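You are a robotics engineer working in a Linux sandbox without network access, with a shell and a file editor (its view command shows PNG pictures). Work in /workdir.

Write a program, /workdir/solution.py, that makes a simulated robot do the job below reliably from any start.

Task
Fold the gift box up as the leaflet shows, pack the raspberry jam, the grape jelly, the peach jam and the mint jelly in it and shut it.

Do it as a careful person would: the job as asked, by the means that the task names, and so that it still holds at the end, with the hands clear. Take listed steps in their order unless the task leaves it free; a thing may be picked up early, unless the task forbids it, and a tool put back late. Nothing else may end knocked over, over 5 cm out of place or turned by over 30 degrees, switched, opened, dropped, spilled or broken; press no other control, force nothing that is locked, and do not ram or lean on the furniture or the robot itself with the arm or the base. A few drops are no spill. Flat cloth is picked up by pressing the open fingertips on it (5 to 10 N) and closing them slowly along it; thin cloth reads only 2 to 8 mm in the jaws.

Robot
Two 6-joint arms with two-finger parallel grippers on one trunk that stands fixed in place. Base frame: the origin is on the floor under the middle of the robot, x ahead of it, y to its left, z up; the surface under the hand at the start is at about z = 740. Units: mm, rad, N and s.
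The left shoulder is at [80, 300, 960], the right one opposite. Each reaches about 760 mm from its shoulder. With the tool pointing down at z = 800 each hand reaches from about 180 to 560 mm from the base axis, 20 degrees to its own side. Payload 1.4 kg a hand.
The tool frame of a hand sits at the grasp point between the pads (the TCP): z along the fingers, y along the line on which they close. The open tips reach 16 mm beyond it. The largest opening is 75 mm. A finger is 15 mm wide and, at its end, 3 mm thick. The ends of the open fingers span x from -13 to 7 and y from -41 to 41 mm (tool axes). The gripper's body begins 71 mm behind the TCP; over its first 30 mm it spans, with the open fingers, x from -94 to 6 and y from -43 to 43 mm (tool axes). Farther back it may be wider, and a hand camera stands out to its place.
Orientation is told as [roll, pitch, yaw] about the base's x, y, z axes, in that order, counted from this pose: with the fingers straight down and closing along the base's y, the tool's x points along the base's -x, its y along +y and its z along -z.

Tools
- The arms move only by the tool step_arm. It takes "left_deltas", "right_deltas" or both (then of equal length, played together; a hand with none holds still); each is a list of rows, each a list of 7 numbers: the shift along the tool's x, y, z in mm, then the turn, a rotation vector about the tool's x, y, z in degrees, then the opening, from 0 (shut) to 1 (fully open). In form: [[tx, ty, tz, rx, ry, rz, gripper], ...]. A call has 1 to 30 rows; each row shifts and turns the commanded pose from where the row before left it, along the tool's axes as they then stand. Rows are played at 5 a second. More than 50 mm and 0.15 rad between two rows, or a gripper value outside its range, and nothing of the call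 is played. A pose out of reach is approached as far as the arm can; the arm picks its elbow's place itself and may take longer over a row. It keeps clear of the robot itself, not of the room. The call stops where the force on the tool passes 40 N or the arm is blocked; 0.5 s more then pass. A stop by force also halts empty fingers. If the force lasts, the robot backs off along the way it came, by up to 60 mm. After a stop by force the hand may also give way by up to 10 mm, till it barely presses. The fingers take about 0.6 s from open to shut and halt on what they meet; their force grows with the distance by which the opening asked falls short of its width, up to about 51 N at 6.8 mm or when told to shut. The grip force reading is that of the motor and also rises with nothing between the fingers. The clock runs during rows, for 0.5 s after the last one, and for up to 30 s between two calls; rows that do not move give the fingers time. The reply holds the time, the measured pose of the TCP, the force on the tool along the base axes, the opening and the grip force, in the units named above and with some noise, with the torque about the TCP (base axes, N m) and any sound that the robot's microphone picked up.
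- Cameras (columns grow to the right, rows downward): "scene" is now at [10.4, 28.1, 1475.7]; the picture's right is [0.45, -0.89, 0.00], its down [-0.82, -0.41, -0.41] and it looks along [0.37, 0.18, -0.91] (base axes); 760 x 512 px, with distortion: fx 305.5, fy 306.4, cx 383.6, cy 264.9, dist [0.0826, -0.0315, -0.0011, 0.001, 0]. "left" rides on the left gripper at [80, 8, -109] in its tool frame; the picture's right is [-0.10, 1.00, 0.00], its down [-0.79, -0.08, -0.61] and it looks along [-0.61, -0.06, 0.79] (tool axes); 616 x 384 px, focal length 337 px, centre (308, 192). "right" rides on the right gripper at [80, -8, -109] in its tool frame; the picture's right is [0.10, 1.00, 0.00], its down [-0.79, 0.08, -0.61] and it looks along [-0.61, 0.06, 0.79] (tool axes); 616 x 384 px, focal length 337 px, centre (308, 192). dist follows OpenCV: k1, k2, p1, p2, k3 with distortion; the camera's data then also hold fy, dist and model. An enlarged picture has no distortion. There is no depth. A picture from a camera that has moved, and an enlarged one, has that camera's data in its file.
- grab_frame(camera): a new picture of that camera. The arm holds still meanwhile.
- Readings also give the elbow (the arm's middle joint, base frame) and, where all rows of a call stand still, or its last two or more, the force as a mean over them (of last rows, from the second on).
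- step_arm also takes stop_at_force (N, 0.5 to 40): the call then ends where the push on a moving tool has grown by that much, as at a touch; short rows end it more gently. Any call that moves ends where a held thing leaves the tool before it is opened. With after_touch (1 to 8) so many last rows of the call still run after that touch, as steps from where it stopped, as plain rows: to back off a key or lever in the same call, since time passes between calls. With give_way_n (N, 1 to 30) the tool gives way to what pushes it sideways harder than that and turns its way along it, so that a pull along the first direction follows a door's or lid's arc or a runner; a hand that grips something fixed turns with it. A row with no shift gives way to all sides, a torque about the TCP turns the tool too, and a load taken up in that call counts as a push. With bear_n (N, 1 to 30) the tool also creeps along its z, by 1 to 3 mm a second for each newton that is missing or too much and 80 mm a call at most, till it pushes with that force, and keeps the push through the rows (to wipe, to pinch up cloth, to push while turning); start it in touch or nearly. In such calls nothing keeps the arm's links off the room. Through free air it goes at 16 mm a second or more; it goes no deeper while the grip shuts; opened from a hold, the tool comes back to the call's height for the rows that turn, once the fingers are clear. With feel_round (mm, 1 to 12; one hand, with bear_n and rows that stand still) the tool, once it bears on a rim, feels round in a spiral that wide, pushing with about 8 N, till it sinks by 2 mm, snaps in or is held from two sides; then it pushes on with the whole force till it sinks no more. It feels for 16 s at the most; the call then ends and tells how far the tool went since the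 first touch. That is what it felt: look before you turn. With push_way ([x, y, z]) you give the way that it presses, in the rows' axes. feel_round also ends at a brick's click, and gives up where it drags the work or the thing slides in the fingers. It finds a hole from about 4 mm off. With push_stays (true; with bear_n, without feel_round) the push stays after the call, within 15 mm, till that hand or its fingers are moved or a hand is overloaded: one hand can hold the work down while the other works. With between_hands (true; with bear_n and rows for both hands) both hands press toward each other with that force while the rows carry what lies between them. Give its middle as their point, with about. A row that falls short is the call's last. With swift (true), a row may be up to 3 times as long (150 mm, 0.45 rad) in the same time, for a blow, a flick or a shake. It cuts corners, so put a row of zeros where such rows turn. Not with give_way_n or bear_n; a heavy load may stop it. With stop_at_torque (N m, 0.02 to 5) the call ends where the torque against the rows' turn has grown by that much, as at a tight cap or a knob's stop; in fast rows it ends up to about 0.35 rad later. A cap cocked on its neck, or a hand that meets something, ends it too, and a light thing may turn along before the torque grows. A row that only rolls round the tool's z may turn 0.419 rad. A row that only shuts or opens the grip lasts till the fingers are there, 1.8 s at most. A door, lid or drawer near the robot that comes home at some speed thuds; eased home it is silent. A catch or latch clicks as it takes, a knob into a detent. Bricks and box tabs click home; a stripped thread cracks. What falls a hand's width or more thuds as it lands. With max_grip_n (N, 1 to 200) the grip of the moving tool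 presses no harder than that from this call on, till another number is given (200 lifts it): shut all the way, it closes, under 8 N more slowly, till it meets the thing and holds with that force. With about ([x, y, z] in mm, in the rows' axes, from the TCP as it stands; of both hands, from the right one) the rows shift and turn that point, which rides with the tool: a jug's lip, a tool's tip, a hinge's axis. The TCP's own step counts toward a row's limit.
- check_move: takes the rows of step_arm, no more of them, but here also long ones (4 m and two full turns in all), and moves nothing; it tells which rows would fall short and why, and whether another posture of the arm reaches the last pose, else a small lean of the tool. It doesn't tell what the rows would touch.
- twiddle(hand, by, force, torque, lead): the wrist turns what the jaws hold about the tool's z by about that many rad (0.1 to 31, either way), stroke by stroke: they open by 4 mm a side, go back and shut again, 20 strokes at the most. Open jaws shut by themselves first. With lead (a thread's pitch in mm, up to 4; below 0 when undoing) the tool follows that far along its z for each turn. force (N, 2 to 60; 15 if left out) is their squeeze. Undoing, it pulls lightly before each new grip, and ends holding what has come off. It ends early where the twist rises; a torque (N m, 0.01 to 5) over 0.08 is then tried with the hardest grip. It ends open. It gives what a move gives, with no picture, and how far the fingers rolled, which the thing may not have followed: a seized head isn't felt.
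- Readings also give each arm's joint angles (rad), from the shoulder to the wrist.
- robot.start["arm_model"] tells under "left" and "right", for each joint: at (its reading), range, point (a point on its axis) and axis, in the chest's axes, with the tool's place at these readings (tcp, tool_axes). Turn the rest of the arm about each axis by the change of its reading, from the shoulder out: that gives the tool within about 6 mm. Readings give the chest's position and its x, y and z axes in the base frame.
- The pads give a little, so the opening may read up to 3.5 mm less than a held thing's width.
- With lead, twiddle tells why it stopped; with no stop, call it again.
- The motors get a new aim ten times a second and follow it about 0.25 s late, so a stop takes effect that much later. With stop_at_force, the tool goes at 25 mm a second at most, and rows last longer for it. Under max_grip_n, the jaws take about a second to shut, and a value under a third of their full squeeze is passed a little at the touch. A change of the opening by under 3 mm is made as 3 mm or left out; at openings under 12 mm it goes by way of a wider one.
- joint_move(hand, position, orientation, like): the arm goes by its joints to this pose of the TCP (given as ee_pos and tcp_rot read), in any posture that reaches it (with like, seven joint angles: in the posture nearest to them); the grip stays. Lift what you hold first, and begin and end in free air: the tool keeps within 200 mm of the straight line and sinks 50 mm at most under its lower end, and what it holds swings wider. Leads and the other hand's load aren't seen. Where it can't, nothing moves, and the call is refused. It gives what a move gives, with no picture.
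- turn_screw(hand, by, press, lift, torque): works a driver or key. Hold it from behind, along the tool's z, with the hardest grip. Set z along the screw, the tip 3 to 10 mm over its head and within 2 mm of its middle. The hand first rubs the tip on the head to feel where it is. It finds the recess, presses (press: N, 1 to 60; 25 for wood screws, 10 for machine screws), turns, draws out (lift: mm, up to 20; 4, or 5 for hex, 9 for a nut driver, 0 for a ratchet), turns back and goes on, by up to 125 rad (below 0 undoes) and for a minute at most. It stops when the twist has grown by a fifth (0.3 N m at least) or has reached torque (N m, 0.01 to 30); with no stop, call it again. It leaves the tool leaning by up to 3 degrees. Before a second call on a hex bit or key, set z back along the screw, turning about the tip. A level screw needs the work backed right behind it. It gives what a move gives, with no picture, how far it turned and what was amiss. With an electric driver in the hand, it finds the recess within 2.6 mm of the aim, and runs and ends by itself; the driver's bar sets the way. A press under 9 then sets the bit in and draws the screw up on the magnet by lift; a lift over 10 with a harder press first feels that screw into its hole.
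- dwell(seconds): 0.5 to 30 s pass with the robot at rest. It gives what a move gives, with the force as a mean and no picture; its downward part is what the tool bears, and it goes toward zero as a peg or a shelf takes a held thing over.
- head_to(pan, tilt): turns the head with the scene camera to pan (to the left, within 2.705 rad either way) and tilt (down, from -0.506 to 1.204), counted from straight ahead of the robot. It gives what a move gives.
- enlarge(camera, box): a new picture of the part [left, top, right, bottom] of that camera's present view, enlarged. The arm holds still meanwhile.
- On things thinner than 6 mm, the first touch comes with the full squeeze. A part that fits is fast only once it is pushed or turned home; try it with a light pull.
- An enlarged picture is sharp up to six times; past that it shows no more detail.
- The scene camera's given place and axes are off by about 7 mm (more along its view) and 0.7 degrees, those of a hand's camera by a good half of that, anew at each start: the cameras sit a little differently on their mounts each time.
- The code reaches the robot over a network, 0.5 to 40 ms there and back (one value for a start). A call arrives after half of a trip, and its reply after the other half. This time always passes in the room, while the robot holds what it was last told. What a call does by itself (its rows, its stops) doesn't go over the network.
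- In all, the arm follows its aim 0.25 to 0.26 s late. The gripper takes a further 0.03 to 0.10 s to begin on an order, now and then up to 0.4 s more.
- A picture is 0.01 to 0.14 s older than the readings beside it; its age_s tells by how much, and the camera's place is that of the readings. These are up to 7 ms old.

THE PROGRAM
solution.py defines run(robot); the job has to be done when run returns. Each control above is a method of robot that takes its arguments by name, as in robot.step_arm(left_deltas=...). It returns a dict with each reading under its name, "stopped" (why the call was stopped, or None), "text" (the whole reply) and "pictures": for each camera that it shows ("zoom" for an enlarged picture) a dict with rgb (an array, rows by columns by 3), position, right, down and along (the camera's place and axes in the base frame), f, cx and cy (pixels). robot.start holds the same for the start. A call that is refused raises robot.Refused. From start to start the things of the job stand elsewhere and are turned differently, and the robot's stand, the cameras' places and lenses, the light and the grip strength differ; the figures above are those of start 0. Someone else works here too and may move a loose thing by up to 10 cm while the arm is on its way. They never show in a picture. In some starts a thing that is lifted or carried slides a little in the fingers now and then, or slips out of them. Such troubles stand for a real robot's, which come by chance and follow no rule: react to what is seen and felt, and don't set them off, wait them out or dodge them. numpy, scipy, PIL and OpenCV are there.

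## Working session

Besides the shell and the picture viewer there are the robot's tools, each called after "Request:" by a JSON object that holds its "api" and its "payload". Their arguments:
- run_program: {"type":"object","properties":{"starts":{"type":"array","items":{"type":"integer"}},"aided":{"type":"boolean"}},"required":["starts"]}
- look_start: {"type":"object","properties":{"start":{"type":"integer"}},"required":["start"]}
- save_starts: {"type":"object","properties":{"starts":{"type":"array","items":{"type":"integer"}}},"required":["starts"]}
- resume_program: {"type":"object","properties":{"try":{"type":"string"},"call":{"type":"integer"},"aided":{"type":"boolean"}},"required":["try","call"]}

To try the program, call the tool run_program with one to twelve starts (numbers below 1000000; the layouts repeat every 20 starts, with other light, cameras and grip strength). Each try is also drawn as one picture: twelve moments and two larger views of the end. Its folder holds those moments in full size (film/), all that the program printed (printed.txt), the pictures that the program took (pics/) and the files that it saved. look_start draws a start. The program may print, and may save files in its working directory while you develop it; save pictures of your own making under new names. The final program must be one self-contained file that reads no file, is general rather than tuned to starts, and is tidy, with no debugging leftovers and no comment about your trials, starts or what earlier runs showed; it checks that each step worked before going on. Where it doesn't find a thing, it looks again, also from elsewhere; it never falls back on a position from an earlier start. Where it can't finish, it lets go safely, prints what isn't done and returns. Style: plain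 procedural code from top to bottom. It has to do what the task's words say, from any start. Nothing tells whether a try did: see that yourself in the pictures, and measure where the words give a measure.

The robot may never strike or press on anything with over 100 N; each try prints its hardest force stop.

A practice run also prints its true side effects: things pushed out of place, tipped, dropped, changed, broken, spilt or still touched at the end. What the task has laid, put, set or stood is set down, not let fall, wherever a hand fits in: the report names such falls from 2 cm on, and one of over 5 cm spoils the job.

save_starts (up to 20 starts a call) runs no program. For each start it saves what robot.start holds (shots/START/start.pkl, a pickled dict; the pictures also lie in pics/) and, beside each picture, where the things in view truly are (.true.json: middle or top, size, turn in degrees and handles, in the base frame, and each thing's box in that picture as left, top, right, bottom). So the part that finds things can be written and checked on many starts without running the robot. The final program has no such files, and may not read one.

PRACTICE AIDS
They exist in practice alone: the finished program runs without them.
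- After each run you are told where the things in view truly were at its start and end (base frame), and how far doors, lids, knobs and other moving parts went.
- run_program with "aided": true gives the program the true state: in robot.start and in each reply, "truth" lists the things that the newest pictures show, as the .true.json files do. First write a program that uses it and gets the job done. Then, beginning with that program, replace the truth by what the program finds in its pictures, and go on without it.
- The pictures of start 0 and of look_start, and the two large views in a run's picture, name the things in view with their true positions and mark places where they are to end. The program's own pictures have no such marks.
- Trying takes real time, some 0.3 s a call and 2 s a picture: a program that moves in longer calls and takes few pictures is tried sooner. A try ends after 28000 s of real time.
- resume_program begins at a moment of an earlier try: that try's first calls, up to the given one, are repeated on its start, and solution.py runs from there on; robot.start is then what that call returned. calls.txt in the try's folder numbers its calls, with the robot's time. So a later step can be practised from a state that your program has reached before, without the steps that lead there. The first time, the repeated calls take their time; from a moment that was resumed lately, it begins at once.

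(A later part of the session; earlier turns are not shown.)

View /workdir/runs/001_start0/pics/001_zoom.png

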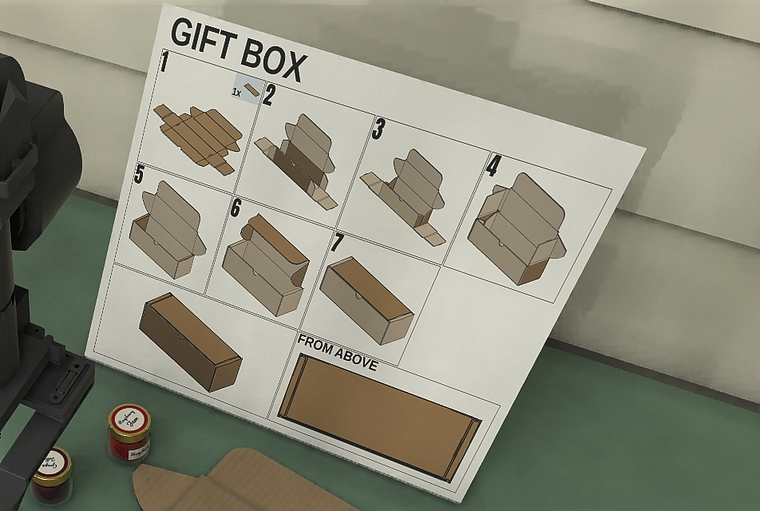

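View /workdir/runs/001_start0/pics/002_zoom.png

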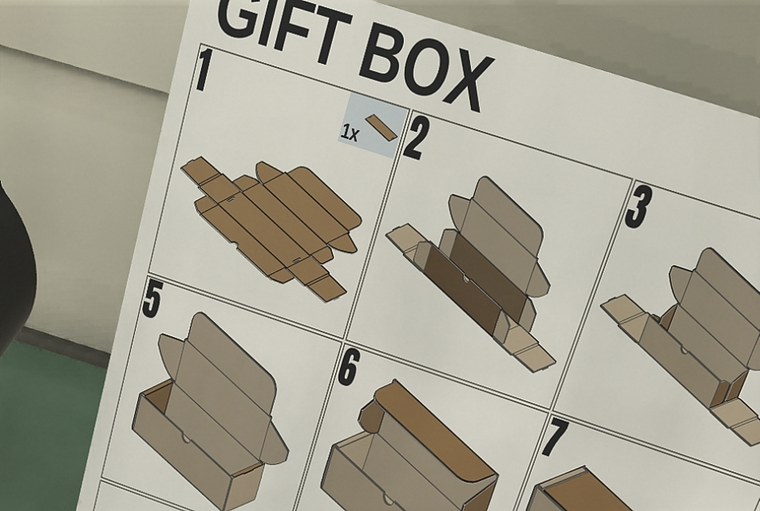

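View /workdir/runs/001_start0/pics/003_zoom.png

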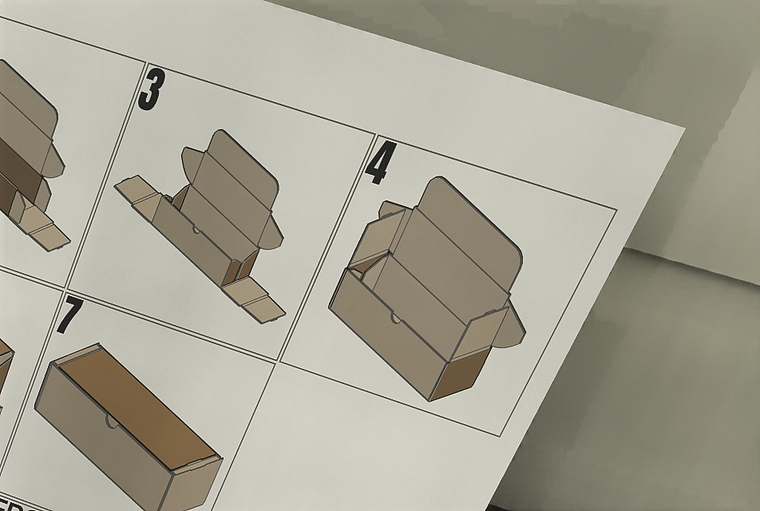

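View /workdir/runs/001_start0/pics/004_zoom.png

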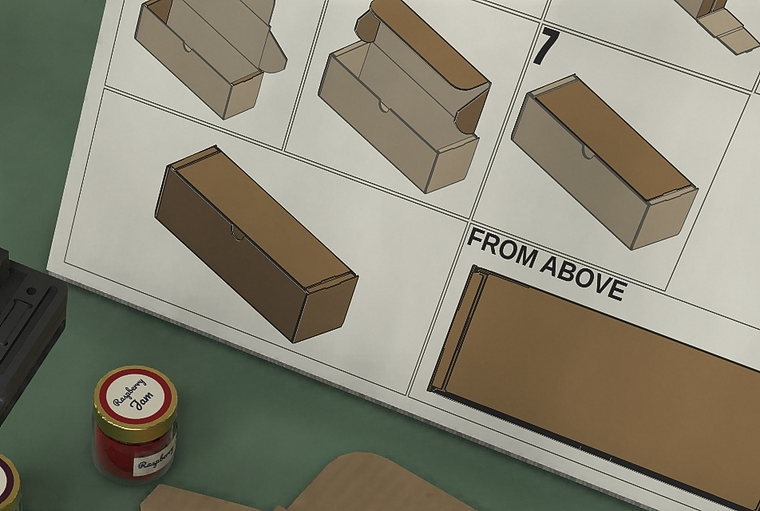

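View /workdir/runs/001_start0/pics/006_zoom.png

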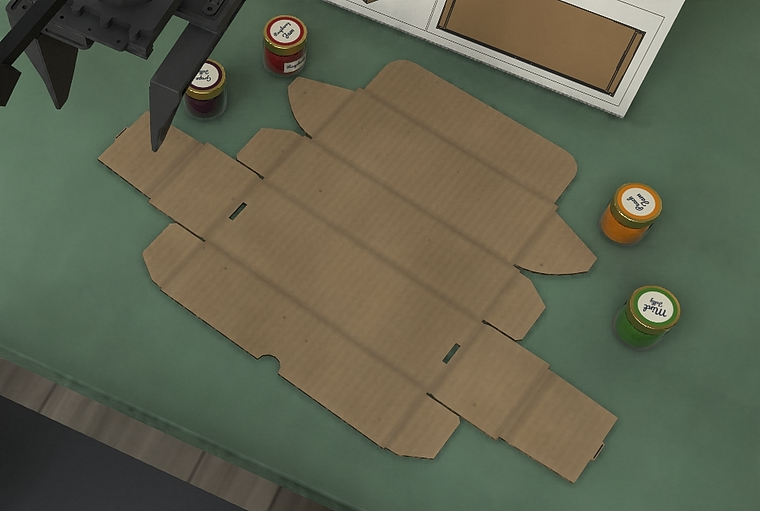

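View /workdir/runs/001_start0/film.png

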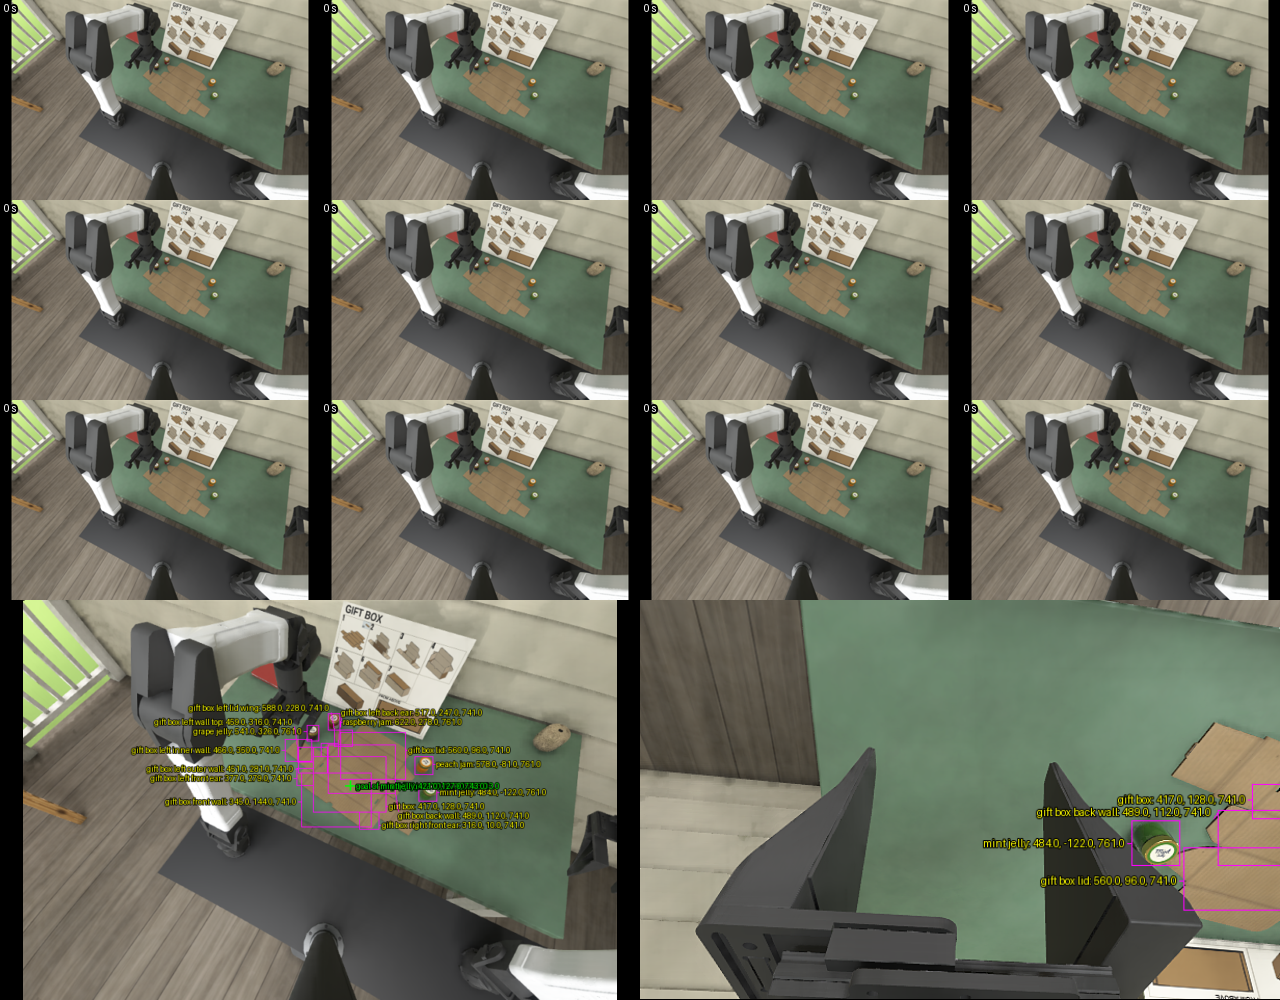

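```bash
cd /workdir; python3 -c "
import json,pickle,numpy as np
from PIL import Image
for s in range(20):
    d=pickle.load(open(f'shots/{s}/start.pkl','rb'))
    T={}
    for f in ['scene','left','right']:
        j=json.load(open(f'shots/{s}/pics/000_{f}.true.json'))
        for t in list(j.values())[-1]: T[t['name']]=t
    b=T.get('gift box')
    print(s,b['centre'],b['size'],b['yaw'],T['gift box inside']['size'],'head',d['head pan, tilt'],d['chest position'], d['left_ee_pos'],d['right_ee_pos'])
    print('    ',[(n,t['centre'],t['size']) for n,t in T.items() if 'gift' not in n])
    print('    ',[n[9:] for n in T if 'gift' in n])
ims=[Image.open(f'shots/{s}/pics/000_scene.png') for s in range(20)]
for k in range(4):
    W=Image.new('RGB',(760*2,512*3))
    for i in range(6):
        if k*6+i<20: W.paste(ims[k*6+i],((i%2)*760,(i//2)*512))
    W.save(f'/tmp/m{k}.png')
"
```

```text
0 [417.0, 128.0, 741.0] [246.0, 83.0, 3.0] -103.0 [202.0, 56.0] head [0.463, 1.148] [-0.1, -0.0, 959.9] [353.7, 297.1, 951.9] [290.0, -413.6, 980.0]
     [('raspberry jam', [622.0, 278.0, 761.0], [43.0, 43.0, 42.0]), ('grape jelly', [541.0, 326.0, 761.0], [43.0, 43.0, 42.0]), ('peach jam', [578.0, -81.0, 761.0], [43.0, 43.0, 42.0]), ('mint jelly', [484.0, -122.0, 761.0], [43.0, 43.0, 42.0])]
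     ['', 'inside', 'left front ear', 'left outer wall', 'left wall top', 'left inner wall', 'front wall', 'left back ear', 'back wall', 'left lid wing', 'lid', 'right front ear']
1 [386.0, -7.0, 741.0] [246.0, 83.0, 3.0] -81.0 [202.0, 56.0] head [-0.178, 1.19] [0.1, 0.2, 960.1] [317.8, 102.9, 952.9] [306.3, -131.2, 952.7]
     [('raspberry jam', [233.0, 171.0, 761.0], [43.0, 43.0, 42.0]), ('grape jelly', [494.0, 248.0, 761.0], [43.0, 43.0, 42.0]), ('peach jam', [329.0, -286.0, 761.0], [43.0, 43.0, 42.0]), ('mint jelly', [290.0, -199.0, 761.0], [43.0, 43.0, 42.0])]
     ['', 'inside', 'left front ear', 'right front ear', 'left outer wall', 'left wall top', 'front wall', 'right outer wall', 'left inner wall', 'left back ear', 'right wall top', 'right inner wall']
2 [384.0, -2.0, 741.0] [246.0, 83.0, 3.0] -88.0 [202.0, 56.0] head [-0.019, 1.011] [-0.1, 0.1, 960.0] [360.9, 161.2, 951.9] [308.5, -128.4, 1001.8]
     [('raspberry jam', [479.0, 220.0, 761.0], [43.0, 43.0, 42.0]), ('grape jelly', [597.0, 288.0, 761.0], [43.0, 43.0, 42.0]), ('peach jam', [460.0, -335.0, 761.0], [43.0, 43.0, 42.0]), ('mint jelly', [593.0, -352.0, 761.0], [43.0, 43.0, 42.0])]
     ['', 'inside', 'left outer wall', 'left wall top', 'left front ear', 'left inner wall', 'left back ear', 'right front ear', 'left lid wing', 'front wall', 'right outer wall', 'right wall top']
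3 [373.0, -78.0, 741.0] [246.0, 83.0, 3.0] -110.0 [202.0, 56.0] head [-0.192, 1.014] [-0.1, 0.0, 959.9] [365.6, 467.4, 949.2] [287.7, -168.7, 992.8]
     [('raspberry jam', [591.0, 128.0, 761.0], [43.0, 43.0, 42.0]), ('grape jelly', [482.0, 219.0, 761.0], [43.0, 43.0, 42.0]), ('peach jam', [539.0, -353.0, 761.0], [43.0, 43.0, 42.0]), ('mint jelly', [360.0, -374.0, 761.0], [43.0, 43.0, 42.0])]
     ['', 'inside', 'right front ear', 'right outer wall', 'right wall top', 'front wall', 'right inner wall', 'right back ear', 'back wall', 'right lid wing', 'lid', 'left front ear']
4 [347.0, -50.0, 741.0] [246.0, 83.0, 3.0] -102.0 [202.0, 56.0] head [-0.25, 1.201] [0.1, -0.0, 959.9] [269.9, 447.7, 1008.4] [250.6, -474.5, 1014.1]
     [('raspberry jam', [652.0, 272.0, 761.0], [43.0, 43.0, 42.0]), ('grape jelly', [526.0, 228.0, 761.0], [43.0, 43.0, 42.0]), ('peach jam', [519.0, -267.0, 761.0], [43.0, 43.0, 42.0]), ('mint jelly', [439.0, -284.0, 761.0], [43.0, 43.0, 42.0])]
     ['', 'inside', 'right inner wall', 'right wall top', 'right outer wall', 'left inner wall', 'right front ear', 'right back ear', 'left wall top', 'left front ear', 'right lid wing', 'left outer wall']
5 [297.0, -25.0, 741.0] [246.0, 83.0, 3.0] -98.0 [202.0, 56.0] head [0.236, 0.93] [0.0, 0.1, 960.0] [320.6, 531.9, 953.0] [317.2, -105.5, 951.9]
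     [('raspberry jam', [268.0, 458.0, 761.0], [43.0, 43.0, 42.0]), ('grape jelly', [505.0, 234.0, 761.0], [43.0, 43.0, 42.0]), ('peach jam', [289.0, -346.0, 761.0], [43.0, 43.0, 42.0]), ('mint jelly', [463.0, -201.0, 761.0], [43.0, 43.0, 42.0])]
     ['', 'inside', 'right back ear', 'back wall', 'right outer wall', 'right front ear', 'right wall top', 'front wall', 'right lid wing', 'lid', 'right inner wall', 'tuck flap']
6 [290.0, -7.0, 741.0] [246.0, 83.0, 3.0] -73.0 [202.0, 56.0] head [0.129, 1.124] [0.2, -0.1, 959.8] [350.9, 182.9, 951.8] [319.6, -99.1, 951.9]
     [('raspberry jam', [471.0, 367.0, 761.0], [43.0, 43.0, 42.0]), ('grape jelly', [318.0, 366.0, 761.0], [43.0, 43.0, 42.0]), ('peach jam', [308.0, -328.0, 761.0], [43.0, 43.0, 42.0]), ('mint jelly', [514.0, -288.0, 761.0], [43.0, 43.0, 42.0])]
     ['', 'inside', 'left lid wing', 'left back ear', 'right outer wall', 'right front ear', 'right back ear', 'right wall top', 'left outer wall', 'left wall top', 'right inner wall', 'front wall']
7 [282.0, 65.0, 741.0] [246.0, 83.0, 3.0] -102.0 [202.0, 56.0] head [0.105, 1.159] [-0.1, 0.0, 960.2] [338.1, 205.5, 973.5] [324.5, -83.4, 951.8]
     [('raspberry jam', [348.0, 387.0, 761.0], [43.0, 43.0, 42.0]), ('grape jelly', [305.0, 500.0, 761.0], [43.0, 43.0, 42.0]), ('peach jam', [377.0, -333.0, 761.0], [43.0, 43.0, 42.0]), ('mint jelly', [436.0, -209.0, 761.0], [43.0, 43.0, 42.0])]
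     ['', 'inside', 'right back ear', 'right outer wall', 'right lid wing', 'right wall top', 'left outer wall', 'left wall top', 'left back ear', 'right inner wall', 'left inner wall', 'back wall']
8 [343.0, -62.0, 741.0] [246.0, 83.0, 3.0] -76.0 [202.0, 56.0] head [-0.23, 1.089] [-0.2, -0.0, 960.0] [268.8, 48.4, 951.9] [276.3, -580.5, 952.4]
     [('raspberry jam', [305.0, 279.0, 761.0], [43.0, 43.0, 42.0]), ('grape jelly', [441.0, 187.0, 761.0], [43.0, 43.0, 42.0]), ('peach jam', [539.0, -402.0, 761.0], [43.0, 43.0, 42.0]), ('mint jelly', [440.0, -463.0, 761.0], [43.0, 43.0, 42.0])]
     ['', 'inside', 'left front ear', 'left outer wall', 'left wall top', 'front wall', 'left inner wall', 'left back ear', 'back wall', 'left lid wing', 'lid', 'right front ear']
9 [389.0, 67.0, 741.0] [246.0, 83.0, 3.0] -74.0 [202.0, 56.0] head [-0.054, 1.093] [-0.0, -0.1, 960.0] [290.8, 164.1, 993.4] [256.2, -92.6, 1018.6]
     [('raspberry jam', [259.0, 283.0, 761.0], [43.0, 43.0, 42.0]), ('grape jelly', [449.0, 300.0, 761.0], [43.0, 43.0, 42.0]), ('peach jam', [538.0, -291.0, 761.0], [43.0, 43.0, 42.0]), ('mint jelly', [446.0, -301.0, 761.0], [43.0, 43.0, 42.0])]
     ['', 'inside', 'left front ear', 'left outer wall', 'left wall top', 'front wall', 'left inner wall', 'left back ear', 'right front ear', 'back wall', 'right outer wall', 'left lid wing']
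10 [286.0, 0.0, 741.0] [246.0, 83.0, 3.0] -86.0 [202.0, 56.0] head [-0.061, 1.091] [-0.1, -0.1, 960.0] [325.4, 78.1, 951.6] [303.5, -139.8, 999.4]
     [('raspberry jam', [462.0, 243.0, 761.0], [43.0, 43.0, 42.0]), ('grape jelly', [546.0, 226.0, 761.0], [43.0, 43.0, 42.0]), ('peach jam', [538.0, -306.0, 761.0], [43.0, 43.0, 42.0]), ('mint jelly', [379.0, -373.0, 761.0], [43.0, 43.0, 42.0])]
     ['', 'inside', 'left back ear', 'back wall', 'left outer wall', 'left lid wing', 'left wall top', 'lid', 'left front ear', 'front wall', 'right outer wall', 'left inner wall']
11 [297.0, -20.0, 741.0] [246.0, 83.0, 3.0] -98.0 [202.0, 56.0] head [-0.201, 1.131] [0.2, -0.1, 959.8] [319.3, 99.3, 977.3] [344.0, -194.0, 951.9]
     [('raspberry jam', [389.0, 228.0, 761.0], [43.0, 43.0, 42.0]), ('grape jelly', [523.0, 241.0, 761.0], [43.0, 43.0, 42.0]), ('peach jam', [276.0, -370.0, 761.0], [43.0, 43.0, 42.0]), ('mint jelly', [447.0, -240.0, 761.0], [43.0, 43.0, 42.0])]
     ['', 'inside', 'right back ear', 'right outer wall', 'right wall top', 'right lid wing', 'right inner wall', 'left outer wall', 'left back ear', 'left wall top', 'left front ear', 'right front ear']
12 [359.0, 212.0, 741.0] [246.0, 83.0, 3.0] -83.0 [202.0, 56.0] head [0.415, 1.007] [0.2, -0.0, 959.9] [310.0, 291.9, 951.7] [300.4, -394.8, 950.6]
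     [('raspberry jam', [262.0, 463.0, 761.0], [43.0, 43.0, 42.0]), ('grape jelly', [626.0, 254.0, 761.0], [43.0, 43.0, 42.0]), ('peach jam', [593.0, -242.0, 761.0], [43.0, 43.0, 42.0]), ('mint jelly', [486.0, -149.0, 761.0], [43.0, 43.0, 42.0])]
     ['', 'inside', 'left front ear', 'left outer wall', 'front wall', 'left wall top', 'left back ear', 'back wall', 'left inner wall', 'left lid wing', 'lid', 'right front ear']
13 [396.0, 92.0, 741.0] [246.0, 83.0, 3.0] -115.0 [202.0, 56.0] head [0.14, 1.025] [0.1, -0.2, 959.9] [351.8, 257.7, 951.8] [282.7, -426.7, 984.3]
     [('raspberry jam', [596.0, 317.0, 761.0], [43.0, 43.0, 42.0]), ('grape jelly', [375.0, 348.0, 761.0], [43.0, 43.0, 42.0]), ('peach jam', [558.0, -246.0, 761.0], [43.0, 43.0, 42.0]), ('mint jelly', [532.0, -163.0, 761.0], [43.0, 43.0, 42.0])]
     ['', 'inside', 'left front ear', 'left outer wall', 'left wall top', 'front wall', 'left inner wall', 'left back ear', 'back wall', 'left lid wing', 'right front ear', 'lid']
14 [249.0, 4.0, 741.0] [246.0, 83.0, 3.0] -90.0 [202.0, 56.0] head [-0.086, 1.063] [0.1, -0.0, 960.1] [294.8, 155.7, 996.9] [314.4, -111.0, 951.9]
     [('raspberry jam', [377.0, 286.0, 761.0], [43.0, 43.0, 42.0]), ('grape jelly', [468.0, 369.0, 761.0], [43.0, 43.0, 42.0]), ('peach jam', [262.0, -307.0, 761.0], [43.0, 43.0, 42.0]), ('mint jelly', [375.0, -251.0, 761.0], [43.0, 43.0, 42.0])]
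     ['', 'inside', 'right back ear', 'right outer wall', 'right lid wing', 'right wall top', 'back wall', 'right inner wall', 'lid', 'right front ear', 'left back ear', 'left outer wall']
15 [329.0, 17.0, 741.0] [246.0, 83.0, 3.0] -72.0 [202.0, 56.0] head [0.112, 1.077] [0.0, 0.0, 960.2] [341.0, 198.1, 951.9] [283.0, -433.1, 974.2]
     [('grape jelly', [340.0, 365.0, 761.0], [43.0, 43.0, 42.0]), ('peach jam', [577.0, -140.0, 761.0], [43.0, 43.0, 42.0]), ('mint jelly', [504.0, -181.0, 761.0], [43.0, 43.0, 42.0])]
     ['', 'inside', 'left back ear', 'left outer wall', 'left wall top', 'left lid wing', 'left inner wall', 'left front ear', 'back wall', 'lid', 'front wall', 'tuck flap', 'right inner wall']
16 [453.0, 206.0, 741.0] [246.0, 83.0, 3.0] -115.0 [202.0, 56.0] head [0.19, 0.979] [0.1, -0.1, 960.1] [238.9, 606.1, 952.4] [271.2, -32.9, 952.0]
     [('raspberry jam', [615.0, 406.0, 761.0], [43.0, 43.0, 42.0]), ('grape jelly', [531.0, 527.0, 761.0], [43.0, 43.0, 42.0]), ('peach jam', [518.0, -124.0, 761.0], [43.0, 43.0, 42.0]), ('mint jelly', [434.0, -214.0, 761.0], [43.0, 43.0, 42.0])]
     ['', 'inside', 'right inner wall', 'right wall top', 'right outer wall', 'right front ear', 'right back ear', 'right lid wing', 'front wall', 'left front ear', 'back wall', 'left inner wall']
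17 [283.0, 57.0, 741.0] [246.0, 83.0, 3.0] -111.0 [202.0, 56.0] head [0.368, 1.124] [0.0, -0.1, 959.9] [197.0, 521.3, 974.7] [271.3, -37.9, 951.7]
     [('raspberry jam', [447.0, 472.0, 761.0], [43.0, 43.0, 42.0]), ('grape jelly', [342.0, 517.0, 761.0], [43.0, 43.0, 42.0]), ('peach jam', [295.0, -252.0, 761.0], [43.0, 43.0, 42.0]), ('mint jelly', [529.0, -60.0, 761.0], [43.0, 43.0, 42.0])]
     ['', 'inside', 'right outer wall', 'right back ear', 'back wall', 'right wall top', 'front wall', 'right lid wing', 'right inner wall', 'lid', 'tuck flap', 'left back ear']
18 [300.0, 162.0, 741.0] [246.0, 83.0, 3.0] -91.0 [202.0, 56.0] head [0.157, 1.073] [-0.0, -0.2, 960.0] [200.3, 512.7, 1024.5] [269.2, -50.5, 951.9]
     [('raspberry jam', [387.0, 352.0, 761.0], [43.0, 43.0, 42.0]), ('grape jelly', [511.0, 353.0, 761.0], [43.0, 43.0, 42.0]), ('peach jam', [490.0, -99.0, 761.0], [43.0, 43.0, 42.0]), ('mint jelly', [365.0, -235.0, 761.0], [43.0, 43.0, 42.0])]
     ['', 'inside', 'right inner wall', 'right wall top', 'right outer wall', 'right front ear', 'right back ear', 'right lid wing', 'front wall', 'back wall', 'left inner wall', 'left wall top']
19 [449.0, -59.0, 741.0] [246.0, 83.0, 3.0] -87.0 [202.0, 56.0] head [0.089, 1.119] [0.1, 0.2, 960.1] [322.5, 87.1, 952.8] [315.4, -542.7, 952.8]
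     [('raspberry jam', [428.0, 333.0, 761.0], [43.0, 43.0, 42.0]), ('grape jelly', [556.0, 234.0, 761.0], [43.0, 43.0, 42.0]), ('peach jam', [596.0, -252.0, 761.0], [43.0, 43.0, 42.0]), ('mint jelly', [626.0, -343.0, 761.0], [43.0, 43.0, 42.0])]
     ['', 'inside', 'left front ear', 'left outer wall', 'left wall top', 'left inner wall', 'front wall', 'left back ear', 'back wall', 'left lid wing', 'right front ear', 'right inner wall']
```

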